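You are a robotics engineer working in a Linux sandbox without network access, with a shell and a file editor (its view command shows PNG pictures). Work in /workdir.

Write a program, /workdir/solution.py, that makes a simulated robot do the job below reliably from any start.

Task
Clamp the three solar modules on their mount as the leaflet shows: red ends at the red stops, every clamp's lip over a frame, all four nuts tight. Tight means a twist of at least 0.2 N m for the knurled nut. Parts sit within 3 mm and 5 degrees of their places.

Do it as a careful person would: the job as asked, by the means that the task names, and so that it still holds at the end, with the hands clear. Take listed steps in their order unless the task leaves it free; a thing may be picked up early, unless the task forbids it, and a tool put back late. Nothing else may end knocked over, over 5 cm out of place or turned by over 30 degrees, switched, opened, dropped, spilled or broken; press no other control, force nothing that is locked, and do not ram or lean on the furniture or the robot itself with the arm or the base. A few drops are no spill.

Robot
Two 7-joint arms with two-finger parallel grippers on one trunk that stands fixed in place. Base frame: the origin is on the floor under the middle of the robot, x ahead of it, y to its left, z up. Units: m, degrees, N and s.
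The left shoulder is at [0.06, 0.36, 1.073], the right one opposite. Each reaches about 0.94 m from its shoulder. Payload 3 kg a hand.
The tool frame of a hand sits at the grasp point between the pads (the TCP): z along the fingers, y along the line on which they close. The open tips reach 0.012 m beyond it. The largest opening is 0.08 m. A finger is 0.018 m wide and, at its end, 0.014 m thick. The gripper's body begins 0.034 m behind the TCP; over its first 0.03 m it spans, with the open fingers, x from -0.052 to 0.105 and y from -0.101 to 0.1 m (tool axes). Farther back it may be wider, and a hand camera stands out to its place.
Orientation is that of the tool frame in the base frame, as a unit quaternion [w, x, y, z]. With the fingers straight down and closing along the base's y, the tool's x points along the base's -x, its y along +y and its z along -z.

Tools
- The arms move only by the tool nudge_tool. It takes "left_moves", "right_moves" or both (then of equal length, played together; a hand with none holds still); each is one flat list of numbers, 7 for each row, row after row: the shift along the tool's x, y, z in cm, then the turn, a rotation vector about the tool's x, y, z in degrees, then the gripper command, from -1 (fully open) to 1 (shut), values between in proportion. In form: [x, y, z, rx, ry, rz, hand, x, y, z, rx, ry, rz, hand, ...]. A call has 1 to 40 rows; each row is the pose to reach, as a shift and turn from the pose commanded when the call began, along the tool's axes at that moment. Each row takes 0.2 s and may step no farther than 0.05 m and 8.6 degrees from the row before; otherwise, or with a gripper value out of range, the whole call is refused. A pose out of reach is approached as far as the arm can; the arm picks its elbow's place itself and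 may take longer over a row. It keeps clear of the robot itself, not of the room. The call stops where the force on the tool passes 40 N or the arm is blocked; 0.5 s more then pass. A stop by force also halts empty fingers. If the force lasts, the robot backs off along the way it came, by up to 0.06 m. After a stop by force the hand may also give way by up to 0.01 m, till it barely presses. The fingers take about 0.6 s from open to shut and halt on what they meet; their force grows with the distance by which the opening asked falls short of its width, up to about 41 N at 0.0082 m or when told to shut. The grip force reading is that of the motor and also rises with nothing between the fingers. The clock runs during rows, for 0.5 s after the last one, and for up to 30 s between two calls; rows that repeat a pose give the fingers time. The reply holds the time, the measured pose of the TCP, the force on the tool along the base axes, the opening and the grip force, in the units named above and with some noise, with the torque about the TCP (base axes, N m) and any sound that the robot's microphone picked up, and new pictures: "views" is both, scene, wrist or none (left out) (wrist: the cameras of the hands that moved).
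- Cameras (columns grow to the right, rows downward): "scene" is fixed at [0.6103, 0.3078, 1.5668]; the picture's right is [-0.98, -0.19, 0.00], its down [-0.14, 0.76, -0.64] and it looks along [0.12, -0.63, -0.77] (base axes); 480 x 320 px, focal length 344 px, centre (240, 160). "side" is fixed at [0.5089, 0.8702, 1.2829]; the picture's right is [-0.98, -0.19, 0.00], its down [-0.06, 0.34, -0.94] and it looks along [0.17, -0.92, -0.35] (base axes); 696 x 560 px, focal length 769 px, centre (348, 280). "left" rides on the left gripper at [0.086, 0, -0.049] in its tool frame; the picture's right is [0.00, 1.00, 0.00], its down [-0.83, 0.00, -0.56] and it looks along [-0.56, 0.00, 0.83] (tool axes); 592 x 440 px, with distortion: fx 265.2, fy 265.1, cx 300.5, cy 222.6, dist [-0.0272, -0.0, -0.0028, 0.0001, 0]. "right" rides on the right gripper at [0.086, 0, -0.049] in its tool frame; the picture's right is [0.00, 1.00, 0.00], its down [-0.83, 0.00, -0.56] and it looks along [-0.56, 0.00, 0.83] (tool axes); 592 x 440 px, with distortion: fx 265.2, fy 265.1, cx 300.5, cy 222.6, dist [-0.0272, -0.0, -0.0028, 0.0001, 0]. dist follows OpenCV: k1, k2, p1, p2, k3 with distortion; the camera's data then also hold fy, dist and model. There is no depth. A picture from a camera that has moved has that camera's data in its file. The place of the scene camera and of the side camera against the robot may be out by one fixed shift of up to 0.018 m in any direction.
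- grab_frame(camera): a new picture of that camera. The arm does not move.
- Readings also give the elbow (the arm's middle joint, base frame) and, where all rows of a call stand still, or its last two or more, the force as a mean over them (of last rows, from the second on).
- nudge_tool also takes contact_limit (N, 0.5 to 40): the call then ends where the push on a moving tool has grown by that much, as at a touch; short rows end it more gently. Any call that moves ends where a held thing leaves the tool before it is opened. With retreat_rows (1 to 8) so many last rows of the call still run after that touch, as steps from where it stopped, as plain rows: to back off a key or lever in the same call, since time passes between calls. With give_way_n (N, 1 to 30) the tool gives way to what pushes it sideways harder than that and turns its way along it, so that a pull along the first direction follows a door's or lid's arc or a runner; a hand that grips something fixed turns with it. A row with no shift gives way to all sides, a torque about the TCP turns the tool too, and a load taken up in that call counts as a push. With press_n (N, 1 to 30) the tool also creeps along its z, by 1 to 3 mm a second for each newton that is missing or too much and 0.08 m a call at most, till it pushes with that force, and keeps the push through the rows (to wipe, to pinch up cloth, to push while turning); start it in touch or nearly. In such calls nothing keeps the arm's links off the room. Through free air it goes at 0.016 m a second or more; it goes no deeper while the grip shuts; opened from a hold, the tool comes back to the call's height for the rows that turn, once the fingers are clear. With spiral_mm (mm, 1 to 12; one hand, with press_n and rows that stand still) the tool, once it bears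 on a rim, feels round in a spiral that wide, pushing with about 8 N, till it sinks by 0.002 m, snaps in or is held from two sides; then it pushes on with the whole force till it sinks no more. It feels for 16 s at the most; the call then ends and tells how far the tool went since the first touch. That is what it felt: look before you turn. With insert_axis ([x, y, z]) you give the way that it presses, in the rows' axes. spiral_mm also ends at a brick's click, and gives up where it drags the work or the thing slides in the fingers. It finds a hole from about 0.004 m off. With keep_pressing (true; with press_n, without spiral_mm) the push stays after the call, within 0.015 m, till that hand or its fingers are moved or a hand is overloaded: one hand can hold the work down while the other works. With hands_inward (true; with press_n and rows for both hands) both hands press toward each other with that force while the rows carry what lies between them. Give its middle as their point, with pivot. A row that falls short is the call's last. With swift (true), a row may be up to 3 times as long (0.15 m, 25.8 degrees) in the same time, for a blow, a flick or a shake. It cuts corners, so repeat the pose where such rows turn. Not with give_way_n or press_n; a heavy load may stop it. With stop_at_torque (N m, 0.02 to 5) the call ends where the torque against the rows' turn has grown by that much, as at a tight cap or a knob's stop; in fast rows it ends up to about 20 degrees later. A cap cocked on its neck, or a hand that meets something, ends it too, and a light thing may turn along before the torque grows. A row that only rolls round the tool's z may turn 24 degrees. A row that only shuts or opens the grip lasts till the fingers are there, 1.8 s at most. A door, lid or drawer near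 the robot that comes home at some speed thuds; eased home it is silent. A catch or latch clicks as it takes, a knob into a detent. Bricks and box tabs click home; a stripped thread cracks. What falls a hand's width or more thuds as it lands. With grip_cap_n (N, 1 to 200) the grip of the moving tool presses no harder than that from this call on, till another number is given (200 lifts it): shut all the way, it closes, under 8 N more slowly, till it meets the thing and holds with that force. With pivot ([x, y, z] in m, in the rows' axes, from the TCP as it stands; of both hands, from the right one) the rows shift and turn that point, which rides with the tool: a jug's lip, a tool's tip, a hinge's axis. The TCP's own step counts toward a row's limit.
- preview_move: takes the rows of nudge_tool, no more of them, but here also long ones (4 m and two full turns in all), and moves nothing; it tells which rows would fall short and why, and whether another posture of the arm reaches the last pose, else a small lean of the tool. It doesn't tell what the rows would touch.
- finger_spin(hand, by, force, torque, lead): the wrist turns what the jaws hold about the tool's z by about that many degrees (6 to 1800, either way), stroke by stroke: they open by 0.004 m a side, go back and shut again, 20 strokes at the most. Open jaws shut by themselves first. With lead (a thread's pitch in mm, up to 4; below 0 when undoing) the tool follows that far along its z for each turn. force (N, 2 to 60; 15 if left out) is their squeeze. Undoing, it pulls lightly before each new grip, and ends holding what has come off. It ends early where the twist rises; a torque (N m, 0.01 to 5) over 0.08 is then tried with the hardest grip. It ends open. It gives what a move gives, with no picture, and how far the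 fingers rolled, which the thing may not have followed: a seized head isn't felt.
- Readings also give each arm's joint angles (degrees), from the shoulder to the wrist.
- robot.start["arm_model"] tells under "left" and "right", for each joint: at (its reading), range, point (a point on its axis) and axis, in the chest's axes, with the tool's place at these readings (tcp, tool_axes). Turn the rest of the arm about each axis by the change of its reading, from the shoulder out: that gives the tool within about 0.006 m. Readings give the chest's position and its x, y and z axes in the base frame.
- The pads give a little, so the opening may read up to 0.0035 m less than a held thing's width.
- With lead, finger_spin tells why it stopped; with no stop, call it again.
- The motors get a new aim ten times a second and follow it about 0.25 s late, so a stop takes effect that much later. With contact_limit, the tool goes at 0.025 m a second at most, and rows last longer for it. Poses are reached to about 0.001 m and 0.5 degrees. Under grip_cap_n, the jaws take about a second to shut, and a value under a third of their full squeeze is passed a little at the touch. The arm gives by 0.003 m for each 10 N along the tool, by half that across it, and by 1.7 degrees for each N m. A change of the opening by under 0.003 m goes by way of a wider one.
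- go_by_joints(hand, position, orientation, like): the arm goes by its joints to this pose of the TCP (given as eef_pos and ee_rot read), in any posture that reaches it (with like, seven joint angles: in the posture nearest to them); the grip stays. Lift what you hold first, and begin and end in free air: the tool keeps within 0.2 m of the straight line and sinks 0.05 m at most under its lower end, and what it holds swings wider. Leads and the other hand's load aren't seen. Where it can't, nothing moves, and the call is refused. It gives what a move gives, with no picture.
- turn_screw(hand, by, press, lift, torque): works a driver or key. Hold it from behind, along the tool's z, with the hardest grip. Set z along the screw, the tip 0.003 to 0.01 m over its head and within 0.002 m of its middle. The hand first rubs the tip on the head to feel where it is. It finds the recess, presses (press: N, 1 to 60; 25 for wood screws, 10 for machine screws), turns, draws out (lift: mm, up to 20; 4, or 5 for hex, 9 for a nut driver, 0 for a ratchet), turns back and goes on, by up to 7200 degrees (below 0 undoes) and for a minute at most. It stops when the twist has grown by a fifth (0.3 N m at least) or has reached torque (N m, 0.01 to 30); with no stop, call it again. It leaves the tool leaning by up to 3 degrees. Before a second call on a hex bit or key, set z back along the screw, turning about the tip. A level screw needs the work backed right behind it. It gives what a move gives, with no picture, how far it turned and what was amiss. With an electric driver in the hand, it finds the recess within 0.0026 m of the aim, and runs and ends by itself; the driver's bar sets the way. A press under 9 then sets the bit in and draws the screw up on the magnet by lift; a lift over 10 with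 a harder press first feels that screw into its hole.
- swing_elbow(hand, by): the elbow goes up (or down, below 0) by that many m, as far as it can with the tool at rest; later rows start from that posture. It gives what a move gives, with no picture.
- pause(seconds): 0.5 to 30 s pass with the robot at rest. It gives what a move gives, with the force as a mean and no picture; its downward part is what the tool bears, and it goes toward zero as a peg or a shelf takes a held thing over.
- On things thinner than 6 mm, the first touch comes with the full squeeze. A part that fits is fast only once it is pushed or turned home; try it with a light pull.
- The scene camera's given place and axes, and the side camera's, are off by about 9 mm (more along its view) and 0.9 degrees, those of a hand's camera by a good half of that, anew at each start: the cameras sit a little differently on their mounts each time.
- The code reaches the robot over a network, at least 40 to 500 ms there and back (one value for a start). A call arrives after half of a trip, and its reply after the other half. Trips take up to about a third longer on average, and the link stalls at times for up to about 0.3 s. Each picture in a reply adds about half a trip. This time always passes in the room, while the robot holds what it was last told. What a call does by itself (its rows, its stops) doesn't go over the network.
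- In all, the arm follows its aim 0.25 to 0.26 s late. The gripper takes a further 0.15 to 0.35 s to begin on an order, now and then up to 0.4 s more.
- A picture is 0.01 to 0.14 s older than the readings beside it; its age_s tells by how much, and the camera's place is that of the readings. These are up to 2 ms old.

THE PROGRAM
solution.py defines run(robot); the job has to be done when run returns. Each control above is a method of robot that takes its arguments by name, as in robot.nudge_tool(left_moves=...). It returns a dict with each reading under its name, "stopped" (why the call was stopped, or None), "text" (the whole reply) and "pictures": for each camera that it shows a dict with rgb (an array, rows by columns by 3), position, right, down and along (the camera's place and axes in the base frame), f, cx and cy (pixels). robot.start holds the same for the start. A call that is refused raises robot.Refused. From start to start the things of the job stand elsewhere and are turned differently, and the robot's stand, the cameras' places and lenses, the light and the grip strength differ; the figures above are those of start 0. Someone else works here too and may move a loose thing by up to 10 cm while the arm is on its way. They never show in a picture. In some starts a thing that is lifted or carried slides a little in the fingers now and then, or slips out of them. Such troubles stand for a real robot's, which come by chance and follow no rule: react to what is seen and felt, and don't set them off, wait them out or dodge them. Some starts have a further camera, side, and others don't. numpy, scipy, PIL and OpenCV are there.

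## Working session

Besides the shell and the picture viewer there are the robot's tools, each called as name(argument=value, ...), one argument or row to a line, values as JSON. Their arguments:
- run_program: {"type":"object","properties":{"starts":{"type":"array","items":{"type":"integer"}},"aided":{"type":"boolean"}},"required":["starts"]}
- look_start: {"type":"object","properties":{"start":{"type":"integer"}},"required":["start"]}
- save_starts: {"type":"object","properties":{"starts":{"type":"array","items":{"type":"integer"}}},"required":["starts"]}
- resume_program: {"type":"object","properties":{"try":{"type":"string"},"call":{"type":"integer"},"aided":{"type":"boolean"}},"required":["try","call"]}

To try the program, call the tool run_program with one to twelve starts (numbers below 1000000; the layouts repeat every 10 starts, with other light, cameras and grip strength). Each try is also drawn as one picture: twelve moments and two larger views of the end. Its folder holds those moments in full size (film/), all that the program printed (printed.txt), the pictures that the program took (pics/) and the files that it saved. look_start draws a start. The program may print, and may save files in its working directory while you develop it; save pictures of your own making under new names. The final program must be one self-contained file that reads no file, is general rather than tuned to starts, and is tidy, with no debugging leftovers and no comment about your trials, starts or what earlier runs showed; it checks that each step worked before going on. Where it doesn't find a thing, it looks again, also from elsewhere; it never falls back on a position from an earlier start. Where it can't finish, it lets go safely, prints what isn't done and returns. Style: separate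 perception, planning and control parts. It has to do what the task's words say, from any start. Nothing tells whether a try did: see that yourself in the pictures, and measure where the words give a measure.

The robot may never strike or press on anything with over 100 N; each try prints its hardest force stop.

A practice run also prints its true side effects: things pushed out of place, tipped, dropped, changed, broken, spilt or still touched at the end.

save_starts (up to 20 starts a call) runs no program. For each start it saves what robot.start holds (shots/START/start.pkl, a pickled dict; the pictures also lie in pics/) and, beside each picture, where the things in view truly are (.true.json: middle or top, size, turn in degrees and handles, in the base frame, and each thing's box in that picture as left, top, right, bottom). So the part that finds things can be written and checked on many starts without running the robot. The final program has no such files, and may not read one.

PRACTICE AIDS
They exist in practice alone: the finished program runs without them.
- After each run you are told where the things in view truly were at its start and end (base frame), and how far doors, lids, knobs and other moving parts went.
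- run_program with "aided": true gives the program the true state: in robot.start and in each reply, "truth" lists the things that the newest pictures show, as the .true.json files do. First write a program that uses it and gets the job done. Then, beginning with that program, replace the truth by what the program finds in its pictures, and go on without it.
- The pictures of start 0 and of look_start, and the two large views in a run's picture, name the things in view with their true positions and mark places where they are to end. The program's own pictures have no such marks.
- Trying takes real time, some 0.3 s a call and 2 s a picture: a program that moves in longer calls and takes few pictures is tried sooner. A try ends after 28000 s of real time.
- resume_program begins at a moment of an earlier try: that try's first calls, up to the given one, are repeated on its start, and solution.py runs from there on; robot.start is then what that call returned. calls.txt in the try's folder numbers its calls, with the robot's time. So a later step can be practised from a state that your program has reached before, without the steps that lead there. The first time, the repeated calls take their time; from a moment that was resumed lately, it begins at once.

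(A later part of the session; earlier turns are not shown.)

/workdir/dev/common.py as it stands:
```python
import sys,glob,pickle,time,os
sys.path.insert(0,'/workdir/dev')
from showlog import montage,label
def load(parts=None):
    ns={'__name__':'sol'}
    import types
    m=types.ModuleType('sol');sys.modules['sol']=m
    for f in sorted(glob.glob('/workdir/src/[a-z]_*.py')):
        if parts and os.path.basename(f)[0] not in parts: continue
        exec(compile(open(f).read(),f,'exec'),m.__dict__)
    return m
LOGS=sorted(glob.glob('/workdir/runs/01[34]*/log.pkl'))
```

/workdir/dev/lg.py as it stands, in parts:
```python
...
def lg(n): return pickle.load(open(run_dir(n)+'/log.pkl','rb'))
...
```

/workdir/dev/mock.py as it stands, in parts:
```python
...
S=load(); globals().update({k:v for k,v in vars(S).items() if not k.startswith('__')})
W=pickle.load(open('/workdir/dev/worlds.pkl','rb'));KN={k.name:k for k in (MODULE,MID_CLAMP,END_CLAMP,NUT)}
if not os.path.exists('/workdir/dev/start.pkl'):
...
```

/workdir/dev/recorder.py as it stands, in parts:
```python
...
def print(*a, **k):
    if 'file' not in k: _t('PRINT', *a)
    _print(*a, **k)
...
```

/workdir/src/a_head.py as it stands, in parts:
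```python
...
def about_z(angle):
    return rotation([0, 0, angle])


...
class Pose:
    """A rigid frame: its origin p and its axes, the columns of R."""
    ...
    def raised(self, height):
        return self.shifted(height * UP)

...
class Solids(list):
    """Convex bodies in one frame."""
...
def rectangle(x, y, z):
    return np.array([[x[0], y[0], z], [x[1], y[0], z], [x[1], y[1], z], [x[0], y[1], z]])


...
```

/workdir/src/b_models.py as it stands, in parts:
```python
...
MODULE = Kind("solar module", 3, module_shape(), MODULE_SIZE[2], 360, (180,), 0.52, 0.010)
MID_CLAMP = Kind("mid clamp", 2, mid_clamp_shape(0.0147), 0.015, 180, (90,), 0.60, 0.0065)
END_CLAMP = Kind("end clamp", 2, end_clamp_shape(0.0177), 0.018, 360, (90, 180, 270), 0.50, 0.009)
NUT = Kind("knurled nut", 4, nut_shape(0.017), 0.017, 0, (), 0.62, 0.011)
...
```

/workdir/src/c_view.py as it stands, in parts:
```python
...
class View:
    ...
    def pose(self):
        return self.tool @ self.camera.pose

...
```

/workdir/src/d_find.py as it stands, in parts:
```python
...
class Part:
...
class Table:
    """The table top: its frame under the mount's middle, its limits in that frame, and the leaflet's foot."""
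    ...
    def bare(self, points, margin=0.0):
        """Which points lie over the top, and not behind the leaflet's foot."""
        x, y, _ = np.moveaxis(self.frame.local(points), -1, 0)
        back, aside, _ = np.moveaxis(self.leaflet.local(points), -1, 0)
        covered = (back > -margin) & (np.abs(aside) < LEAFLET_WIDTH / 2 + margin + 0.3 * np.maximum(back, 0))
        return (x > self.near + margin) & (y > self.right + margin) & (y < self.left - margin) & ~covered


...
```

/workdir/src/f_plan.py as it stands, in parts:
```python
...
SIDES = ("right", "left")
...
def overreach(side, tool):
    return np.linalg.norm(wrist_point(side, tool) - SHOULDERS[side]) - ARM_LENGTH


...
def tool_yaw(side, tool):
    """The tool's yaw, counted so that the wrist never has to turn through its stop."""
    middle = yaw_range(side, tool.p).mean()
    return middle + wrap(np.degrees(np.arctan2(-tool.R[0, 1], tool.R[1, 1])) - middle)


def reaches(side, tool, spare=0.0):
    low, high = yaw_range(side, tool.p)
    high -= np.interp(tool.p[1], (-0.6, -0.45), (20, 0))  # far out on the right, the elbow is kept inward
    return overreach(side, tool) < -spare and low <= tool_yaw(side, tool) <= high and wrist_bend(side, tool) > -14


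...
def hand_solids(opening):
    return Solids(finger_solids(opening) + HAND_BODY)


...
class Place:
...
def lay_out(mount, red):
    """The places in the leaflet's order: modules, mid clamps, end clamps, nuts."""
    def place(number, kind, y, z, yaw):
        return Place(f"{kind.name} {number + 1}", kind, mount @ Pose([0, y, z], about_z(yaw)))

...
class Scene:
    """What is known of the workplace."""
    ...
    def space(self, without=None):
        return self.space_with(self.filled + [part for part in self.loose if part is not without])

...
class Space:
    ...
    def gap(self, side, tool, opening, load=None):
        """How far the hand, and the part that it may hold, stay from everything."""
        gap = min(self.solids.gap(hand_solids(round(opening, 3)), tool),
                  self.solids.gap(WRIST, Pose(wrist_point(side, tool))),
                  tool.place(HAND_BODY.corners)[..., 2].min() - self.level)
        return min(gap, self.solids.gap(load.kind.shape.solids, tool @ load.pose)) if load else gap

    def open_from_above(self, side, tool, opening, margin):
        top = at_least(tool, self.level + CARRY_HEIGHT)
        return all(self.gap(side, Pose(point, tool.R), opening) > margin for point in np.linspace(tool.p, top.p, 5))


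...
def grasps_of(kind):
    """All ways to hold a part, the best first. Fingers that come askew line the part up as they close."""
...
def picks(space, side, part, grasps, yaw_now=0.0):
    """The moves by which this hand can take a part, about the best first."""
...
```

```bash
cd /workdir && cat src/d_find.py
```

```text
@dataclass(eq=False)
class Part:
    kind: Kind
    pose: Pose
    score: float = 1.0

    @property
    def body(self):
        return self.kind.shape.solids, self.pose

    @property
    def middle(self):
        return self.pose.place(self.kind.bounds[0])

    @property
    def margin(self):
        return self.score - self.kind.good_fit

    @property
    def credible(self):
        return self.margin > 0

    @property
    def sure(self):
        return self.score > 0.72


@dataclass
class Table:
    """The table top: its frame under the mount's middle, its limits in that frame, and the leaflet's foot."""
    frame: Pose
    near: float
    right: float
    left: float
    leaflet: Pose

    def bare(self, points, margin=0.0):
        """Which points lie over the top, and not behind the leaflet's foot."""
        x, y, _ = np.moveaxis(self.frame.local(points), -1, 0)
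        back, aside, _ = np.moveaxis(self.leaflet.local(points), -1, 0)
        covered = (back > -margin) & (np.abs(aside) < LEAFLET_WIDTH / 2 + margin + 0.3 * np.maximum(back, 0))
        return (x > self.near + margin) & (y > self.right + margin) & (y < self.left - margin) & ~covered


WOOD_TO_METAL = 0.22


def learn_wood(views, mount):
    """Notes how warm the table's wood looks to the views' camera."""
    points = Grid(mount, (-0.22, -0.10), (-0.3, 0.3), 0.005).points(-RAIL_HEIGHT)
    views[0].camera.wood = np.median(np.concatenate(
        [sample(view.warmth, view.project(points))[view.shows(points)] for view in views]))


def strangeness(views, points, screens=()):
    """For each point, how unlike wood it looks (0 to 1) in the views that show it, and whether any does."""
    total, weight = 0.0, 1e-9
    for view in views:
        cold = (view.camera.wood - sample(view.warmth, view.project(points))) / WOOD_TO_METAL
        sharp = view.shows(points, screens) * view.sharpness(points)
        total, weight = total + sharp * np.clip(np.maximum(cold, -cold - 0.8), 0, 1), weight + sharp
    return (total / weight).astype(np.float32), (weight > 0.003).astype(np.float32)


def stand_out(strange, seen, inner, outer):
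    """How much stranger a patch is than the band around it, for each place of the patch."""
    def mean(mask):
        mask = mask.astype(np.float32) / mask.sum()
        cover = cv2.filter2D(seen, -1, mask, borderType=cv2.BORDER_CONSTANT)
        return cv2.filter2D(strange * seen, -1, mask, borderType=cv2.BORDER_CONSTANT) / (cover + 0.05), cover
    (patch, cover), (band, _) = mean(inner), mean(outer & ~inner)
    return (patch - band) * (cover > 0.4)


def turned_patch(yaw, size, cell):
    """The x and y of a square raster's cells, in axes turned by the yaw."""
    half = np.ceil(size / cell / 2) * cell
    return np.moveaxis(Grid(Pose(R=about_z(-yaw)), *[(-half, half + cell / 2)] * 2, cell).points()[..., :2], -1, 0)


def find_table(views, mount):
    grid = Grid(mount.raised(-RAIL_HEIGHT), (-0.44, 0.40), (-0.70, 0.60), 0.004)
    strange, seen = strangeness(views, grid.points(), [(MOUNT.solids, mount)])
    wooden = (0.3 - np.minimum(strange, 0.6)) * seen
    across = np.cumsum(np.percentile(wooden[(grid.x > -0.26) & (grid.x < 0.08)], 80, axis=0) - 0.05)
    right, left = grid.y[np.argmin(np.where(grid.y < 0, across, np.inf))], grid.y[np.argmax(across)]
    near = grid.x[np.argmin(np.cumsum(wooden[grid.x < -0.1][:, (grid.y > right) & (grid.y < left)].sum(1)))]
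    seen *= (grid.x[:, None] > RAILS[2][1]) & (grid.y > right) & (grid.y < left)
    best = (-np.inf, None)
    for yaw in np.arange(-30, 31, 1.5):
        back, aside = turned_patch(yaw, LEAFLET_WIDTH + 0.1, grid.cell)
        sheet = (back > 0) & (back < 0.03) & (np.abs(aside) < LEAFLET_WIDTH / 2)
        around = (np.abs(back) < 0.03) & (np.abs(aside) < LEAFLET_WIDTH / 2 + 0.04)
        scores = cv2.filter2D(-wooden * seen, -1, 2.0 * sheet - around, borderType=cv2.BORDER_CONSTANT)
        _, score, _, (column, row) = cv2.minMaxLoc(scores)
        if score > best[0]:
            best = (score, Pose(grid.point(row, column), grid.frame.R @ about_z(yaw)))
    return Table(grid.frame, near, right, left, best[1])


def red_sides(views, mount):
    """For each slot, the side (1 or -1 along the mount's x) of its red stop; 0 where that doesn't show."""
    def redness(side, y):
        points = mount.place([[side * STOP_X, y + along, BLOCK_HEIGHT] for along in np.linspace(-0.012, 0.012, 7)])
        colours = np.vstack([sample(view.rgb, view.project(points))[view.shows(points)] for view in views])
        return np.median(np.log((colours[:, 0] + 10) / (colours[:, 1] + 10))) if len(colours) else np.nan
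    leads = [redness(1, y) - redness(-1, y) for y in SLOTS]
    return [int(lead > 0.2) - int(lead < -0.2) for lead in leads]


def peaks(scores, least, apart, most):
    scores = scores.copy()
    for _ in range(most):
        _, score, _, (column, row) = cv2.minMaxLoc(scores)
        if score < least:
            return
        yield row, column
        cv2.circle(scores, (column, row), apart, 0, -1)


def sharpest(views, point, screens=(), most=3):
    showing = [view for view in views if view.shows(point[None], screens)[0]]
    return sorted(showing, key=lambda view: -view.sharpness(point))[:most]


def slide_into_place(views, shape, pose, reach, screens=()):
    """The pose moved level by up to `reach` to where its outline fits the pictures best, and that fit."""
    outlines = outlines_in(views, shape, pose, screens)
    if not outlines:
        return pose, 0.0
    slopes = [(outline.view.project(pose.p + 0.001 * np.eye(3)[:2]) - outline.view.project(pose.p)) / 0.001
              for outline in outlines]
    pixel = max(1 / np.linalg.norm(slopes[0], 2), reach / 24)
    shifts = pixel * whole_shifts(max(int(reach / pixel), 3))
    scores = np.mean([shift_scores(outline, shifts @ slope) for outline, slope in zip(outlines, slopes)], 0)
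    return pose.shifted(np.r_[shifts[np.argmax(scores)], 0]), scores.max()


def best_part(views, kind, poses, reach, screens=(), loose=LYING_FLAT, tries=2):
    """The best fit of a kind of part that starts from any of these poses."""
    slid = [slide_into_place(views if kind.tilt else views[:1], kind.shape, pose, reach, screens) for pose in poses]
    slid.sort(key=lambda found: -found[1])
    fits = [fit_pose(views, kind.shape, pose, loose, screens=screens) for pose, _ in slid[:tries]]
    best, middle = max(fits, key=lambda fit: fit[1])[0], Pose(kind.bounds[0])
    for turn in kind.mistaken_turns:
        turned = best @ middle @ Pose(R=about_z(turn)) @ middle.inverse()
        fits.append(fit_pose(views, kind.shape, turned, loose, screens=screens))
    return Part(kind, *max(fits, key=lambda fit: fit[1]))


def looks_black(views, pose):
    """Whether a small part's top is far darker than what lies around it."""
    def grey(view, radius):
        return np.median(sample(view.tones, view.project(pose.place(ring(radius, 0))))[:, 0])
    return min(grey(view, 0.007) / grey(view, 0.04) for view in views) < 0.62


def find_modules(views, grid, strange, seen, screens):
    yaws = np.arange(0, 180, 6)
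    scores = []
    for yaw in yaws:
        x, y = np.abs(turned_patch(yaw, 0.18, grid.cell))
        inner, outer = ((x < MODULE_SIZE[0] / 2 + rim) & (y < MODULE_SIZE[1] / 2 + rim) for rim in (0, 0.012))
        scores.append(stand_out(strange, seen, inner, outer))
    for row, column in peaks(np.max(scores, 0), 0.5, 25, 6):
        middle = grid.point(row, column, MODULE.height)
        yaw = grid.frame.yaw + yaws[np.argmax([score[row, column] for score in scores])]
        near = sharpest(views, middle, screens)
        poses = [Pose(middle, about_z(yaw + flip + turn)) for flip in (0, 180) for turn in (-3, 0, 3)]
        if near:
            yield best_part(near, MODULE, poses, 0.008, screens)


def small_part_at(views, foot, kinds, screens):
    """The part of any of these kinds that fits best on a spot of the table."""
    found = []
    for kind in kinds:
        poses = [Pose(foot + kind.height * UP, about_z(yaw)) for yaw in np.arange(0, max(kind.period, 1), 12)]
        found.append(best_part(views, kind, poses, 0.007, screens))
    return max(found, key=lambda part: part.margin)


def all_there(kind, parts):
    return sum(part.kind.name == kind.name for part in parts) >= kind.count


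def find_small_parts(views, grid, strange, seen, screens, others, any_lie):
    radius = np.hypot(*turned_patch(0, 0.05, grid.cell))
    found, doubtful = [], []
    for row, column in peaks(stand_out(strange, seen, radius < 0.013, radius < 0.024), 0.2, 10, 16):
        foot, top = grid.point(row, column), grid.point(row, column, NUT.height)
        near = sharpest(views, top, screens)
        if near:
            clamp = END_CLAMP if looks_black(near, Pose(top)) else MID_CLAMP
            found.append(small_part_at(near, foot, (clamp, NUT), screens))
            doubtful += [(near, foot)] * (not found[-1].sure)
    known = [*others, *(part for part in found if part.sure)]
    lies = [lie for kind in TOPPLED if any_lie and not all_there(kind, known) for lie in TOPPLED[kind]]
    return found + [small_part_at(near, foot, lies, screens) for near, foot in doubtful if lies]


def without_shadows(grid, strange, seen):
    """The shadow between the rails is the same all along them; only what differs from it counts there."""
    strange = strange.copy()
    along = np.abs(grid.y) < RAIL_LENGTH / 2
    for row in np.flatnonzero(np.abs(grid.x) < RAILS[2][1]):
        values = strange[row, along & (seen[row] > 0)]
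        if len(values) > 25:
            usual = np.median(values)
            strange[row, along] = np.clip((strange[row, along] - usual) / (1.1 - usual), 0, 1)
            seen[row, along] *= usual < 0.8
    return strange


def find_parts(views, table, mount, others=(), middle=(0, 0), extent=0.6, any_lie=False):
    """The parts that lie on the table, up to `extent` from `middle` in its frame, besides the known `others`.

    With `any_lie` they may have tipped over. A doubtful find counts only while one of its kind is missing.
    """
    x = max(middle[0] - extent, table.near), min(middle[0] + extent, 0.3)
    y = max(middle[1] - extent, table.right), min(middle[1] + extent, table.left)
    grid = Grid(table.frame, x, y, 0.002)
    screens = [(MOUNT.solids, mount)]
    points = grid.points(0.014)
    strange, seen = strangeness(views, points, screens + [part.body for part in others])
    seen *= table.bare(points, 0.008)
    strange = without_shadows(grid, strange, seen)
    modules = [part for part in find_modules(views, grid, strange, seen, screens) if part.credible]
    for part in modules:
        seen *= part.body[0][0].distance(part.pose.local(grid.points(0.01))) > 0.003
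    found, parts = modules + find_small_parts(views, grid, strange, seen, screens, others, any_lie), []
    for part in sorted(found, key=lambda part: -part.margin):
        alone = all(np.linalg.norm(part.middle - kept.middle) > 0.018 for kept in parts)
        if alone and (part.sure or (part.credible and not all_there(part.kind, [*others, *parts]))):
            parts.append(part)
    return parts
```

View /workdir/runs/026_start134/film/11_662s.png

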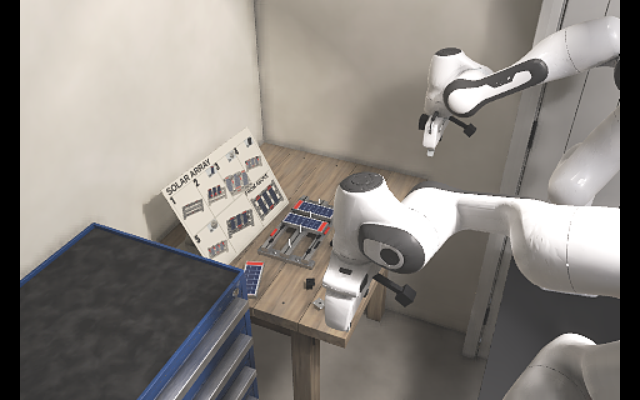

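```bash
cd /workdir/dev && cat > t_why.py <<'E'
from lg import *
from collections import Counter
X=lg(134);w=X['world'];M=Pose(w[0],w[1]);T=Table(M.raised(-0.03),w[2],w[3],w[4],Pose(w[5],w[6]))
sc=Scene(M,T);sc.places=lay_out(M,[1,1,1]);sc.places[0].filled=sc.places[1].filled=True
for p,y in (([0.8378,0.0285],-69.9),([0.84,0.035],-71)):
  part=Part(MODULE,Pose([*p,0.754],about_z(y)));sp=sc.space()
  for side in SIDES:
    rows=[]
    for g in grasps_of(MODULE):
        tool=part.pose@g.tool
        op=min(g.width_askew+0.008,0.08)
        gaps=[Solids([s]).gap(hand_solids(round(op,3)),tool) for s in sp.solids[:4]]+[sp.gap(side,tool,op)]
        rows.append((min(-overreach(side,tool),gaps[-1]),side,round(tool_yaw(side,tool)),round(180-tool.tilt),g.skew,round(g.tool.p[0],3),reaches(side,tool),round(overreach(side,tool),3),np.round(gaps,3),sp.open_from_above(side,tool,op,-0.001)))
    rows.sort(key=lambda r:-r[0])
    for r in rows[:6]: print(r[1:])
  print()
E
python t_why.py; grep -c . ../runs/026_start134/trace.txt; grep find_parts ../runs/026_start134/trace.txt | sed -n 2p
```

```text
('right', -90, 48, -20, np.float64(0.029), np.False_, np.float64(0.033), array([ 0.04 ,  0.04 ,  0.04 , -0.011, -0.011]), False)
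('right', -90, 48, -20, np.float64(0.039), np.False_, np.float64(0.034), array([ 0.04 ,  0.04 ,  0.04 , -0.014, -0.014]), False)
('right', -90, 42, -20, np.float64(0.028), np.False_, np.float64(0.034), array([ 0.04 ,  0.04 ,  0.04 , -0.009, -0.009]), False)
('right', -90, 42, -20, np.float64(0.038), np.False_, np.float64(0.035), array([ 0.04 ,  0.04 ,  0.04 , -0.013, -0.013]), False)
('right', -90, 48, -20, np.float64(0.048), np.False_, np.float64(0.035), array([ 0.04 ,  0.04 ,  0.04 , -0.018, -0.02 ]), False)
('right', -90, 42, -20, np.float64(0.047), np.False_, np.float64(0.035), array([ 0.04 ,  0.04 ,  0.04 , -0.016, -0.016]), False)
('left', -230, 36, 20, np.float64(0.03), np.False_, np.float64(-0.009), array([0.04 , 0.023, 0.012, 0.033, 0.012]), True)
('left', -230, 30, 20, np.float64(0.021), np.False_, np.float64(-0.007), array([0.04 , 0.032, 0.014, 0.034, 0.014]), True)
('left', -230, 36, 20, np.float64(0.02), np.False_, np.float64(-0.015), array([0.04 , 0.014, 0.006, 0.037, 0.006]), True)
('left', -50, 24, 20, np.float64(0.001), np.True_, np.float64(-0.01), array([0.04 , 0.033, 0.003, 0.038, 0.003]), True)
('left', -230, 24, 20, np.float64(0.001), np.False_, np.float64(-0.01), array([0.04 , 0.033, 0.003, 0.038, 0.003]), True)
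('left', -230, 36, 20, np.float64(0.039), np.False_, np.float64(-0.003), array([0.04 , 0.032, 0.018, 0.03 , 0.017]), True)

('right', -91, 48, -20, np.float64(0.029), np.False_, np.float64(0.034), array([ 0.04 ,  0.04 ,  0.04 , -0.011, -0.011]), False)
('right', -91, 48, -20, np.float64(0.039), np.False_, np.float64(0.035), array([ 0.04 ,  0.04 ,  0.04 , -0.015, -0.015]), False)
('right', -91, 48, -20, np.float64(0.048), np.False_, np.float64(0.035), array([ 0.04 ,  0.04 ,  0.04 , -0.018, -0.018]), False)
('right', -91, 42, -20, np.float64(0.028), np.False_, np.float64(0.035), array([ 0.04 ,  0.04 ,  0.04 , -0.009, -0.009]), False)
('right', -91, 42, -20, np.float64(0.038), np.False_, np.float64(0.036), array([ 0.04 ,  0.04 ,  0.04 , -0.013, -0.013]), False)
('right', -91, 42, -20, np.float64(0.047), np.False_, np.float64(0.036), array([ 0.04 ,  0.04 ,  0.04 , -0.016, -0.016]), False)
('left', -231, 30, 20, np.float64(0.021), np.False_, np.float64(-0.007), array([0.04 , 0.024, 0.005, 0.031, 0.005]), True)
('left', -231, 36, 20, np.float64(0.03), np.False_, np.float64(-0.009), array([0.04 , 0.015, 0.003, 0.031, 0.003]), True)
('left', -231, 36, 20, np.float64(0.039), np.False_, np.float64(-0.003), array([0.04 , 0.024, 0.009, 0.027, 0.009]), True)
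('left', -231, 30, 20, np.float64(0.031), np.False_, np.float64(-0.001), array([0.04 , 0.034, 0.011, 0.028, 0.011]), True)
('left', -51, 18, 20, np.float64(-0.006), np.True_, np.float64(-0.002), array([ 0.04 ,  0.04 , -0.002,  0.034, -0.002]), False)
('left', -231, 18, 20, np.float64(-0.006), np.False_, np.float64(-0.002), array([ 0.04 ,  0.04 , -0.002,  0.034, -0.002]), False)

57
 104  257.1 find_parts end0 [0.677, -0.013, 0.758] -153/0 0.79; mid0 [0.616, 0.048, 0.755] 159/0 0.88; mid0 [0.652, -0.152, 0.755] 94/0 0.88; knu0 [0.572, -0.285, 0.757] -5/0 0.89; end0 [0.676, -0.208, 0.758] 87/0 0.77; knu0 [0.644, -0.369, 0.757] -2/0 0.86; knu0 [0.605, -0.201, 0.757] 7/0 0.85; sol0 [0.839, 0.035, 0.754] -71/0 0.75; knu0 [0.576, -0.39, 0.757] -4/0 0.84 (7.5s)
```

```bash
cd /workdir/dev && cat > t_map.py <<'E'
from lg import *
W=pickle.load(open('worlds.pkl','rb'));KN={k.name:k for k in (MODULE,MID_CLAMP,END_CLAMP,NUT)}
ws=[w for f,w in W.items() if f[-10:-8].startswith('t')]
print(len(W),len(ws),list(W)[:12])
sc=1000;im=np.full((620,1000,3),255,np.uint8)
def px(p): return (int((0.25-p[1])*sc),int((1.05-p[0])*sc))
for n,w in enumerate(ws[:10]):
    M=Pose(w[0],w[1]);L=Pose(w[5],w[6])
    print(n,M.p.round(3),round(M.yaw,1),np.round(w[2:5],3),L.p.round(3),round(L.yaw,1),[(tuple(p[:2].round(2).tolist()),round(Pose(p,R).yaw)) for k,p,R in w[7] if 'solar' in k])
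    cv2.polylines(im,[np.array([px(p) for p in M.place(rectangle((w[2],0.3),(w[3],w[4]),0))])],True,(150,150,150))
    cv2.polylines(im,[np.array([px(p) for p in M.place(rectangle((-.08,.08),(-.15,.15),0))])],True,(150,150,150))
    cv2.line(im,px(L.place([0,-.215,0])),px(L.place([0,.215,0])),(0,180,180))
    for k,p,R in w[7]:
        P=Pose(p,R)
        if 'solar' in k: cv2.polylines(im,[np.array([px(q) for q in P.place(rectangle((-.07,.07),(-.0275,.0275),0))])],True,(255,0,0));cv2.putText(im,str(n),px(p),0,0.4,(255,0,0))
        else: cv2.circle(im,px(p),12,{'m':(0,160,0),'e':(0,0,0),'k':(0,0,255)}[k[0]])
cv2.imwrite('map.png',im)
E
python t_map.py
```

```text
15 10 ['/workdir/runs/013_start0/log.pkl', '/workdir/runs/013_start1/log.pkl', '/workdir/runs/013_start8/log.pkl', '/workdir/runs/014_start2/log.pkl', '/workdir/runs/014_start21/log.pkl', '/workdir/runs/014_start3/log.pkl', '/workdir/runs/014_start30/log.pkl', '/workdir/runs/014_start4/log.pkl', '/workdir/runs/014_start46/log.pkl', '/workdir/runs/014_start5/log.pkl', '/workdir/runs/014_start58/log.pkl', '/workdir/runs/014_start6/log.pkl']
0 [ 0.79 -0.23  0.77] -0.0 [-0.28  -0.464  0.352] [ 0.926 -0.102  0.74 ] -13.5 [((0.73, 0.01), -171), ((0.85, -0.47), -1), ((0.72, -0.61), -18)]
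1 [ 0.79  -0.23   0.769] -0.0 [-0.28  -0.464  0.352] [ 0.95  -0.23   0.739] -9.0 [((0.82, -0.03), 173), ((0.75, -0.59), 61), ((0.71, -0.45), -1)]
2 [ 0.79  -0.18   0.769] 0.2 [-0.28  -0.464  0.352] [ 0.982 -0.119  0.739] 0.2 [((0.85, -0.48), 4), ((0.78, -0.39), 5), ((0.86, 0.07), 126)]
3 [ 0.79 -0.23  0.77] 0.1 [-0.28  -0.464  0.352] [ 0.922 -0.318  0.74 ] -5.9 [((0.79, -0.43), -165), ((0.69, 0.01), -6), ((0.75, -0.58), 72)]
4 [ 0.79  -0.18   0.769] -0.0 [-0.28  -0.464  0.352] [ 0.922 -0.092  0.739] -0.0 [((0.83, -0.42), 25), ((0.74, -0.54), 2), ((0.8, 0.06), -142)]
5 [ 0.79 -0.23  0.77] 0.1 [-0.28  -0.464  0.352] [ 0.922 -0.142  0.74 ] -2.9 [((0.69, -0.48), 173), ((0.84, 0.03), -70), ((0.78, -0.6), 26)]
6 [ 0.79 -0.23  0.77] 0.1 [-0.28  -0.464  0.352] [ 0.938 -0.298  0.74 ] -11.9 [((0.79, -0.43), -16), ((0.74, -0.57), -112), ((0.85, 0.04), -17)]
7 [ 0.79 -0.23  0.77] 0.0 [-0.28  -0.46   0.352] [ 0.966 -0.182  0.74 ] -1.5 [((0.73, -0.55), -159), ((0.83, 0.04), -154), ((0.91, -0.46), 0)]
8 [ 0.79 -0.23  0.77] 0.0 [-0.28  -0.464  0.352] [ 0.91 -0.21  0.74] 1.5 [((0.75, 0.01), -43), ((0.7, -0.44), 2), ((0.69, -0.59), -50)]
9 [ 0.79 -0.23  0.77] -0.0 [-0.28  -0.46   0.352] [ 0.95  -0.334  0.74 ] 3.0 [((0.66, -0.6), -112), ((0.8, -0.46), 19), ((0.83, 0.05), -6)]
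```

View /workdir/dev/map.png

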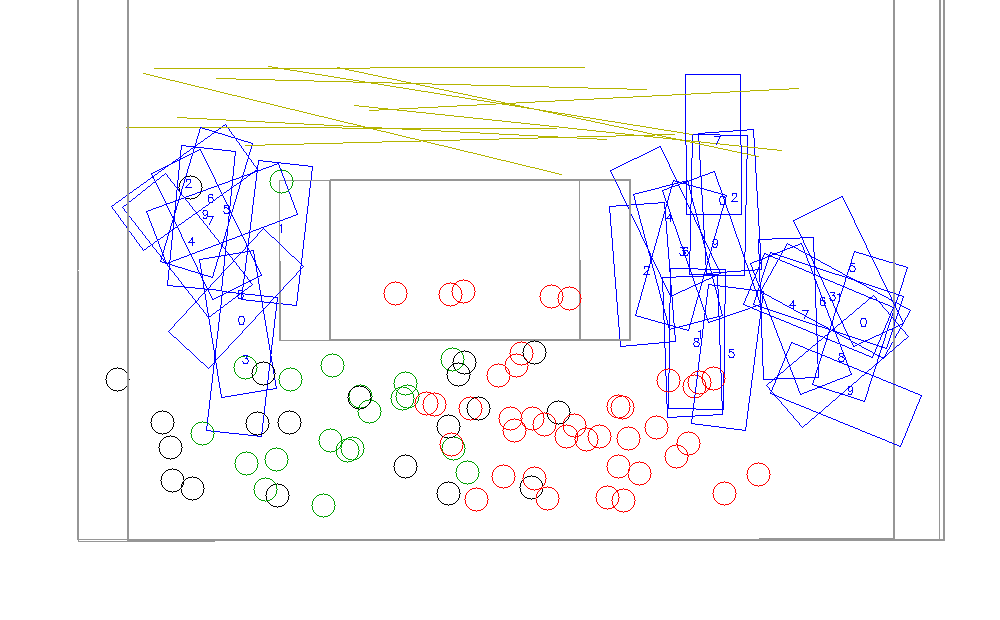

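```bash
cd /workdir/dev && cat > t_blind.py <<'E'
from lg import *
my=float(sys.argv[1]);lx=float(sys.argv[2]) if len(sys.argv)>2 else 0.95
M=Pose([0.79,my,0.77]);T=Table(M.raised(-0.03),-0.28,-0.464,0.352,Pose([lx,-0.2,0.74]))
sc=Scene(M,T);sc.places=lay_out(M,[1,1,1]);sp=sc.space()
def blind(part):
    return not any(True for side in SIDES for m in picks(sp,side,part,grasps_of(part.kind)))
for ys in (np.arange(0.32,0.17,-0.03),np.arange(-0.2,-0.44,-0.04)):
  print('     ',' '.join('%-12.2f'%y for y in ys))
  for x in np.arange(0.93,0.58,-0.03):
    row=[]
    for y in ys:
        s=''
        for yaw in range(0,180,15):
            P=Pose([x,my+y,0.754],about_z(yaw));part=Part(MODULE,P)
            ok=T.bare(P.place(MODULE.shape.solids.corners),0.0).all() and sp.solids.gap(MODULE.shape.solids,P)>0.003
            s+=' ' if not ok else 'X' if blind(part) else '.'
        row.append(s)
    print('%.2f '%x,'|'.join(row),flush=True)
E
(time python t_blind.py -0.23 > b1.txt) 2>&1 | grep real & python t_blind.py -0.18 > b2.txt; wait; cat b1.txt b2.txt
```

```text
real	1m9.381s
      0.32         0.29         0.26         0.23         0.20        
0.93  X           |X.X         |            |            |            
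0.90  X           |X..         |   .XXX     |     XX     |            
0.87  X           |...       XX|. ..XXXXXX .|.  .  X  .  |X           
0.84  .           |...       X.|.....XXX....|....  X  ...|X          .
0.81  .           |...       ..|............|....  .  ...|.           
0.78  .           |...       ..|............|....  .  ...|.           
0.75  .           |...       ..|............|....  .  ...|..          
0.72  .           |...       ..|............|....  .  ...|..          
0.69  .           |...       ..|............|..... .. ...|.....       
0.66  .           |...       ..|............|............|.......     
0.63  .           |...       ..|............|............|............
0.60  .           |...       ..|............|............|............
      -0.20        -0.24        -0.28        -0.32        -0.36        -0.40       
0.93              |.       ....|...XXXXX....|...XXXXX....|.XXXXXXX....|XXX       ..
0.90              |.     X.....|....XXX.....|....XXX.....|..XXXXX.....|XXX       ..
0.87  ..          |............|.....X......|.....X......|..XXXX......|XXX       ..
0.84  ..          |............|............|............|............|XXX       ..
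0.81  .           |............|............|............|............|XXX       ..
0.78  .           |............|............|............|............|XXX       ..
0.75  .          .|............|............|............|............|XX.       ..
0.72  .          .|............|............|............|............|XX.       ..
0.69  .       ....|............|............|............|............|XX.       ..
0.66  .     ......|............|............|............|............|X..       .X
0.63  ............|............|............|............|............|X..       .X
0.60  ............|............|............|............|............|X..       .X
      0.32         0.29         0.26         0.23         0.20        
0.93  X           |X..       XX|..XXX      .|            |            
0.90  X           |X..       XX|...XXXX    .| .XXXXX     |            
0.87  X           |...       XX|....XXXXX...|...X  X  ...|X           
0.84  .           |...       ..|.....X......|....  .  ...|X          .
0.81  .           |...       ..|............|....  .  ...|.           
0.78  .           |...       ..|............|....  .  ...|.           
0.75  .           |...       ..|............|....  .  ...|..          
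0.72  .           |...       ..|............|....  .  ...|..          
0.69  .           |...       ..|............|..... .. ...|.....       
0.66  .           |...       ..|............|............|.......     
0.63  .           |...       ..|............|............|............
0.60  .           |...       ..|............|............|............
      -0.20        -0.24        -0.28        -0.32        -0.36        -0.40       
0.93              |            |.       ....|...XXXXX....|.XXXXXXX....|XXX       ..
0.90              |      X..   |.     X.....|....XXX.....|..XXXXX.....|XXX       ..
0.87  .           |.  ........ |............|............|.....X......|XXX       ..
0.84  ..          |............|............|............|............|XXX       ..
0.81  .           |............|............|............|............|XXX       ..
0.78  .           |............|............|............|............|XXX       ..
0.75  .          .|............|............|............|............|XX.       ..
0.72  .          .|............|............|............|............|XX.       ..
0.69  .       ....|............|............|............|............|X..       ..
0.66  .     ......|............|............|............|............|X..       ..
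0.63  ............|............|............|............|............|X..       ..
0.60  ............|............|............|............|............|X..       .X
```

```bash
cd /workdir/dev && cat > t_blind2.py <<'E'
from lg import *
my=float(sys.argv[1]);lx=float(sys.argv[2]) if len(sys.argv)>2 else 0.98
M=Pose([0.79,my,0.77]);T=Table(M.raised(-0.03),-0.28,-0.464,0.352,Pose([lx,-0.2,0.74]))
sc=Scene(M,T);sc.places=lay_out(M,[1,1,1]);sp=sc.space()
def blind(part):
    return not any(True for side in SIDES for m in picks(sp,side,part,grasps_of(part.kind)))
for K in (MID_CLAMP,END_CLAMP,NUT):
  ys=list(np.arange(0.335,0.17,-0.03))+list(np.arange(-0.2,-0.45,-0.06))
  print(K.name);print('     ',' '.join('%-6.2f'%y for y in ys))
  for x in (0.96,0.93,0.9,0.87,0.84,0.81,0.75,0.6,0.53):
    row=[]
    for y in ys:
        s=''
        for yaw in (range(0,90,15) if K.period else [0]):
            P=Pose([x,my+y,0.74+K.height],about_z(yaw));part=Part(K,P)
            ok=T.bare(P.place(K.shape.solids.corners),0.0).all() and sp.solids.gap(K.shape.solids,P)>0.003
            s+=' ' if not ok else 'X' if blind(part) else '.'
        row.append(s.ljust(6))
    print('%.2f '%x,'|'.join(row),flush=True)
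E
(time python t_blind2.py -0.23 > b1.txt) 2>&1 | grep real & python t_blind2.py -0.18 > b2.txt; wait; paste b1.txt b2.txt
```

```text
real	3m28.897s
mid clamp	mid clamp
      0.34   0.31   0.28   0.25   0.22   0.19   -0.20  -0.26  -0.32  -0.38  -0.44 	      0.34   0.31   0.28   0.25   0.22   0.19   -0.20  -0.26  -0.32  -0.38  -0.44 
0.96  X     |XXXXXX|XXXXXX|X     |X     |X     |X     |XXXXXX|XXXXXX|XXXXXX|XXXXXX	0.96  X     |XXXXXX|XXXXXX|XXXXXX|X  XXX|X     |X     |XXXXXX|XXXXXX|XXXXXX|XXXXXX
0.93  X     |XXXXXX|XXXXXX|XXXXXX|XXXXXX|XXXXXX|......|......|......|XXXXXX|XXXXXX	0.93  X     |XXXXXX|XXXXXX|XXXXXX|XXXXXX|XXXXXX|......|......|......|......|XXXXXX
0.90  X     |XXXXXX|XXXXXX|XXXXXX|XXXXXX|XXXXXX|......|......|......|......|XXXXXX	0.90  X     |XXXXXX|......|......|XXXXXX|XXXXXX|......|......|......|......|XXXXXX
0.87  X     |XXXXXX|......|......|......|X....X|......|......|......|......|XXXXXX	0.87  X     |......|......|......|......|XXXXXX|......|......|......|......|XXXXXX
0.84  .     |......|......|......|......|XX...X|......|......|......|......|X...X.	0.84  .     |......|......|......|......|......|......|......|......|......|......
0.81  .     |......|......|......|......|......|......|......|......|......|......	0.81  .     |......|......|......|......|......|......|......|......|......|......
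0.75  .     |......|......|......|......|......|......|......|......|......|......	0.75  .     |......|......|......|......|......|......|......|......|......|......
0.60  .     |......|......|......|......|......|......|......|......|......|......	0.60  .     |......|......|......|......|......|......|......|......|......|......
0.53  .     |..  ..|..  ..|..  ..|..  ..|..  ..|..  ..|..  ..|..  ..|..  ..|..  ..	0.53  .     |..  ..|..  ..|..  ..|..  ..|..  ..|..  ..|..  ..|..  ..|..  ..|..  ..
end clamp	end clamp
      0.34   0.31   0.28   0.25   0.22   0.19   -0.20  -0.26  -0.32  -0.38  -0.44 	      0.34   0.31   0.28   0.25   0.22   0.19   -0.20  -0.26  -0.32  -0.38  -0.44 
0.96  X     |XXXXXX|XXXXXX|XX    |XX    |XX    |XX    |XXXXXX|XXXXXX|XXXXXX|XXXXXX	0.96  X     |XXXXXX|XXXXXX|XXXXXX|XX XXX|XX    |XX    |XXXXXX|XXXXXX|XXXXXX|XXXXXX
0.93  X     |XXXXXX|XXXXXX|XXXXXX|XXXXXX|XXXXXX|......|......|......|XXXXXX|XXXXXX	0.93  X     |XXXXXX|XXXXXX|XXXXXX|XXXXXX|XXXXXX|......|......|......|......|XXXXXX
0.90  X     |XXXXXX|XXXXXX|XXXXXX|XXXXXX|XXXXXX|......|......|......|......|XXXXXX	0.90  X     |XXXXXX|......|......|XXXXXX|XXXXXX|......|......|......|......|XXXXXX
0.87  X     |XXXXXX|......|......|......|......|......|......|......|......|XXXXXX	0.87  X     |......|......|......|......|XX...X|......|......|......|......|XXXXXX
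0.84  X     |......|......|......|......|XX....|......|......|......|......|X...X.	0.84  .     |......|......|......|......|......|......|......|......|......|......
0.81  .     |......|......|......|......|......|......|......|......|......|......	0.81  .     |......|......|......|......|......|......|......|......|......|......
0.75  .     |......|......|......|......|......|......|......|......|......|......	0.75  .     |......|......|......|......|......|......|......|......|......|......
0.60  .     |......|......|......|......|......|......|......|......|......|......	0.60  .     |......|......|......|......|......|......|......|......|......|......
0.53  .     |......|......|......|......|......|......|......|......|......|......	0.53  .     |......|......|......|......|......|......|......|......|......|......
knurled nut	knurled nut
      0.34   0.31   0.28   0.25   0.22   0.19   -0.20  -0.26  -0.32  -0.38  -0.44 	      0.34   0.31   0.28   0.25   0.22   0.19   -0.20  -0.26  -0.32  -0.38  -0.44 
0.96  X     |X     |X     |X     |X     |X     |X     |X     |X     |X     |X     	0.96  X     |X     |X     |X     |X     |X     |X     |X     |X     |X     |X     
0.93  X     |X     |X     |X     |X     |X     |.     |.     |.     |X     |X     	0.93  X     |X     |X     |X     |X     |X     |.     |.     |.     |.     |X     
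0.90  X     |X     |X     |X     |X     |X     |.     |.     |.     |.     |X     	0.90  X     |X     |.     |.     |X     |X     |.     |.     |.     |.     |X     
0.87  X     |X     |.     |.     |.     |X     |.     |.     |.     |.     |X     	0.87  X     |.     |.     |.     |.     |X     |.     |.     |.     |.     |X     
0.84  .     |.     |.     |.     |.     |.     |.     |.     |.     |.     |.     	0.84  .     |.     |.     |.     |.     |.     |.     |.     |.     |.     |.     
0.81  .     |.     |.     |.     |.     |.     |.     |.     |.     |.     |.     	0.81  .     |.     |.     |.     |.     |.     |.     |.     |.     |.     |.     
0.75  .     |.     |.     |.     |.     |.     |.     |.     |.     |.     |.     	0.75  .     |.     |.     |.     |.     |.     |.     |.     |.     |.     |.     
0.60  .     |.     |.     |.     |.     |.     |.     |.     |.     |.     |.     	0.60  .     |.     |.     |.     |.     |.     |.     |.     |.     |.     |.     
0.53  .     |.     |.     |.     |.     |.     |.     |.     |.     |.     |.     	0.53  .     |.     |.     |.     |.     |.     |.     |.     |.     |.     |.     
```

```bash
cd /workdir/dev && cat x_topple.py; cat build.sh; cat ed.py; cat ../src/c_view.py | head -150
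```

```text
# test bed: topple small parts, then find and right them
def _compare(self):
    seen = {}
    for kw, rep in _LOG[-19:]:
        for t in rep.get("truth", []) if rep["pictures"] else []:
            if t["name"] in ("mid clamp", "end clamp", "knurled nut"):
                seen[tuple(t["centre"])] = t
    out, left = [], [p for p in self.scene.loose if p.kind is not MODULE]
    for t in seen.values():
        p = min(left, key=lambda p: np.linalg.norm(p.middle - t["centre"]), default=None)
        if p is None or np.linalg.norm(p.middle - t["centre"]) > 0.012:
            out.append("MISSED %s%d@%s" % (t["name"][:3], t["tilt"], t["centre"])); continue
        left.remove(p)
        bad = p.kind.name != t["name"] or abs(abs(p.kind.tilt) - t["tilt"]) > 8
        if bad: out.append("WRONG %s%d as %s%d %.2f" % (t["name"][:3], t["tilt"], p.kind.name[:3], p.kind.tilt, p.score))
        elif p.kind.tilt: out.append("%s%d %.2f" % (t["name"][:3], p.kind.tilt, p.score))
    out += ["FALSE %s%d %.2f" % (p.kind.name[:3], p.kind.tilt, p.score) for p in left]
    _t("COMPARE", *out)
    return out
def _do2(self):
    self.get_to_know_the_workplace()
    rng = np.random.default_rng(int(1e5 * self.scene.mount.p[0]))
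    scene = self.scene; arm = self.arm; n = 0
    parts = [p for p in scene.loose if p.kind is not MODULE]
    for part in [parts[i] for i in rng.permutation(len(parts))]:
        try:
            if part not in scene.loose or n >= 4: continue
            pl = self.planner()
            lean, across = rng.choice([0, 42]), rng.random() < 0.4 and part.kind is not NUT
            grasps = [g for g in grasps_of(part.kind) if not g.skew and abs(180 - g.tool.tilt - lean) < 1 and (abs(g.tool.R[0, 1]) > 0.9) == across
                      and (not lean or g.tool.R[2, 0] > 0) or part.kind is NUT and not lean and g.cost == 0]
            move = cheapest(picks(pl.space(part), "right", part, grasps, arm.yaw))
            if move is None or move.cost - move.grasp.cost > 20: continue
            self.hover(move.tool, move.opening)
            self.look_around(part.pose.p, part)
            if part not in scene.loose: continue
            self.pick(move); n += 1
            spot = next(s for s in free_spots(scene, scene.space(), part.kind, Pose(scene.table.frame.place([-0.17, rng.uniform(-0.22, 0.1), 0.02]))) if scene.table.frame.local(s.p)[0] > scene.table.near + 0.09)
            yaw = rng.choice([-80, 80])
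            self.travel(Pose(spot.p + [0, 0, 0.12], tool_axes(yaw, 0)))
            goal = Pose(spot.p + [0, 0, 0.05], tool_axes(yaw, rng.choice([50, 65, 80]) * (-1 if lean else 1)))
            while scene.space().gap("right", goal, 0.04) < 0.008 and goal.p[2] < 0.9: goal = goal.raised(0.005)
            self.travel(goal)
            arm.let_go()
            arm.go([arm.aim.raised(0.06)])
            scene.loose.append(Part(part.kind, spot))
        except Setback as e:
            print("topple:", e); self.free_the_hand()
    self.search(); print(*_compare(self), sep=", ")
    for k in range(7):
        try:
            toppled = [p for p in scene.loose if p.kind.tilt]
            if not toppled: break
            move = self.planner().relay(toppled)
            if move is None: print("no move"); break
            move = self.close_in(move, next(p for p in scene.places if p.kind.name == move.part.kind.name))
            if move:
                self.pick(move); self.set_down(move.spot)
        except Setback as e:
            print("right:", e); self.free_the_hand()
        self.search(); print("->", *_compare(self), sep=", ")
Job.do = _do2
Job.what_is_not_done = lambda self: []
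#!/bin/bash
cd /workdir; cat src/[a-z]_*.py > solution.py
if [ "$1" != final ]; then cat dev/recorder.py >> solution.py; fi
python -m py_compile solution.py && rm -rf __pycache__ && wc -l solution.py
def sub(f,a,b):
    f='/workdir/src/'+f+'.py'
    s=open(f).read(); assert s.count(a)==1,(f,a,s.count(a)); open(f,'w').write(s.replace(a,b))


# ============================================================================
# Perception
# ============================================================================

class Camera:
    """A hand camera: its given pose in the tool frame, and the error of that as a shift and a turn."""

    def __init__(self, picture, tool):
        axes = np.array([picture["right"], picture["down"], picture["along"]], float).T
        self.given = tool.inverse() @ Pose(picture["position"], tidied(axes))
        self.wood = None
        self.correct(np.zeros(6))

    def correct(self, error):
        self.error = error
        self.pose = self.given @ Pose().nudged(error)


def sample(image, pixels):
    flat = np.ascontiguousarray(pixels.reshape(-1, 2), np.float32)
    count = len(flat)
    grid = np.zeros((count // 1024 + 1, 1024, 2), np.float32)
    grid.reshape(-1, 2)[:count] = flat
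    values = cv2.remap(image, grid, None, cv2.INTER_LINEAR, borderMode=cv2.BORDER_REPLICATE)
    return values.reshape((-1,) + image.shape[2:])[:count].reshape(pixels.shape[:-1] + image.shape[2:])


class View:
    """One picture of a hand camera, with the tool's pose and opening at that moment."""

    def __init__(self, picture, camera, tool, opening):
        self.rgb = np.asarray(picture["rgb"], np.float32)
        self.camera, self.tool, self.opening = camera, tool, opening
        self.focal = np.array([picture["f"], picture.get("fy", picture["f"])])
        self.centre = np.array([picture["cx"], picture["cy"]])
        self.distortion = np.array(picture.get("dist", np.zeros(5)), float)
        self.size = np.array(self.rgb.shape[1::-1])
        self.fingers = finger_solids(opening)

    @property
    def pose(self):
        return self.tool @ self.camera.pose

    def project(self, points):
        """Pixels of points in the base frame; far outside the picture for those that are not in front."""
        local = self.pose.local(points)
        depth = np.maximum(local[..., 2], 1e-3)
        x, y = local[..., 0] / depth, local[..., 1] / depth
        k1, k2, p1, p2, k3 = self.distortion
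        r2 = np.minimum(x * x + y * y, 3.0)
        radial = 1 + r2 * (k1 + r2 * (k2 + r2 * k3))
        bent = np.stack([x * radial + 2 * p1 * x * y + p2 * (r2 + 2 * x * x),
                         y * radial + 2 * p2 * x * y + p1 * (r2 + 2 * y * y)], -1)
        return np.clip(bent * self.focal + self.centre, -2000, 2000)

    def inside(self, pixels, border=3):
        return np.all((pixels >= border) & (pixels < self.size - border - 1), -1)

    @cached_property
    def tones(self):
        """Brightness and two colour differences, lightly smoothed."""
        red, green, blue = np.moveaxis(self.rgb, -1, 0)
        grey = cv2.GaussianBlur(0.15 * red + 0.7 * green + 0.15 * blue, (0, 0), 0.5)
        return np.dstack([grey, cv2.GaussianBlur(0.9 * (red - blue), (0, 0), 0.8),
                          cv2.GaussianBlur(0.4 * (red - green), (0, 0), 0.8)])

    @cached_property
    def warmth(self):
        """Redness against blueness: high on wood, low on metal, whatever the light."""
        smooth = np.log(cv2.GaussianBlur(self.rgb, (0, 0), 0.8) + 6)
        return smooth[..., 0] - smooth[..., 2]

    def shows(self, points, screens=()):
        """Which of these points lie in the picture, and behind neither the fingers nor the screens."""
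        free = np.full(self.rgb.shape[:2], 255, np.uint8)
        for solids, frame in ((self.fingers, self.tool), *screens):
            for solid in solids:
                hull = cv2.convexHull(self.project(frame.place(solid.corners)).round().astype(np.int32))
                cv2.fillConvexPoly(free, hull, 0)
        pixels = self.project(points)
        return self.inside(pixels) & (sample(cv2.erode(free, np.ones((3, 3))), pixels) > 250)

    def sharpness(self, points):
        """Grows with the pixels that a level patch at each point covers."""
        sight = self.pose.p - points
        return (sight[..., 2] / np.linalg.norm(sight, axis=-1) ** 3 / 20) ** 2


class Outline:
    """The edges of a shape at a pose as one view should show them."""

    def __init__(self, view, shape, pose, screens=()):
        eye = view.pose.p
        points, tangents, inwards, shades, weights = shape.seen_from(pose.local(eye))
        placed = pose.place(points)
        pixels = view.project(placed)
        along = view.project(pose.place(points + 1e-4 * tangents)) - pixels
        across = unit(along)[:, ::-1] * [1, -1]
        inward = np.sum(across * (view.project(pose.place(points + 1e-4 * inwards)) - pixels), 1)
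        keep = view.inside(pixels) & (np.abs(inward) > 1e-6)
        keep &= ~view.fingers.hides(view.tool.local(placed), view.tool.local(eye), 0.001)
        for solids, frame in screens:
            keep &= ~solids.hides(frame.local(placed), frame.local(eye), 0.0003)
        self.view = view
        self.share = weights[keep].sum() / max(weights.sum(), 1e-9)
        self.points, self.pixels, self.shades, self.weights = points[keep], pixels[keep], shades[keep], weights[keep]
        self.normals = (across * np.sign(inward)[:, None])[keep]

    def steps(self, reach, shift=0.0):
        """Offsets along the normals, and how clear a step of the expected shade each point has there."""
        offsets = np.arange(-reach - 1, reach + 1.01, 0.5)
        lines = (self.pixels + shift)[:, None] + offsets[:, None] * self.normals[:, None]
        sideways = (self.normals[:, ::-1] * [1, -1])[:, None]
        tones = sum(sample(self.view.tones, lines + k * sideways) for k in (-1, 0, 1)) / 3
        rise = tones[:, 2:] - tones[:, :-2]
        level = tones[..., 0].mean(1, keepdims=True) + 25
        signed = np.maximum(rise[..., 0] * self.shades[:, None], 0)
        size = np.where(self.shades[:, None] == EITHER, np.linalg.norm(rise, axis=-1), signed)
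        return offsets[1:-1], size / level

    def match(self, reach, shift=0.0):
        """The pixel of the best step near each point, and how clear that step is."""
        offsets, size = self.steps(reach, shift)
        middle = size[:, 1:-1]
        peaks = np.where((middle >= size[:, :-2]) & (middle >= size[:, 2:]), middle, 0)
        best = np.argmax(np.sqrt(peaks) * np.exp(-0.5 * (offsets[1:-1] / reach) ** 2), 1)
        rows = np.arange(len(best))
        before, here, after = (size[rows, best + k] for k in range(3))
        fine = np.clip(0.5 * (before - after) / np.minimum(before - 2 * here + after, -1e-9), -0.5, 0.5)
        offset = offsets[best + 1] + 0.5 * fine
        return self.pixels + shift + offset[:, None] * self.normals, clearness(peaks[rows, best])


def clearness(step, half=0.04):
    return step ** 2 / (step ** 2 + half ** 2)


def robust_fit(misses, weights, sizes, loose, spread, gone=0.0):
    """The step that makes the misses (pixels) small.

    `sizes` are its units; `loose` tells how far it may well lead, together with the way already gone.
    """
    step = np.zeros(len(sizes))
    first = misses(step)
    slopes = np.array([(misses(0.01 * delta) - first) / 0.01 for delta in np.diag(sizes)]).T
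    pull = np.diag((np.asarray(sizes) / loose) ** 2)
    for scale in (4, 2, 1, 1, 1):
        trust = weights / (1 + ((first + slopes @ step) / (scale * spread)) ** 2) / spread ** 2
```

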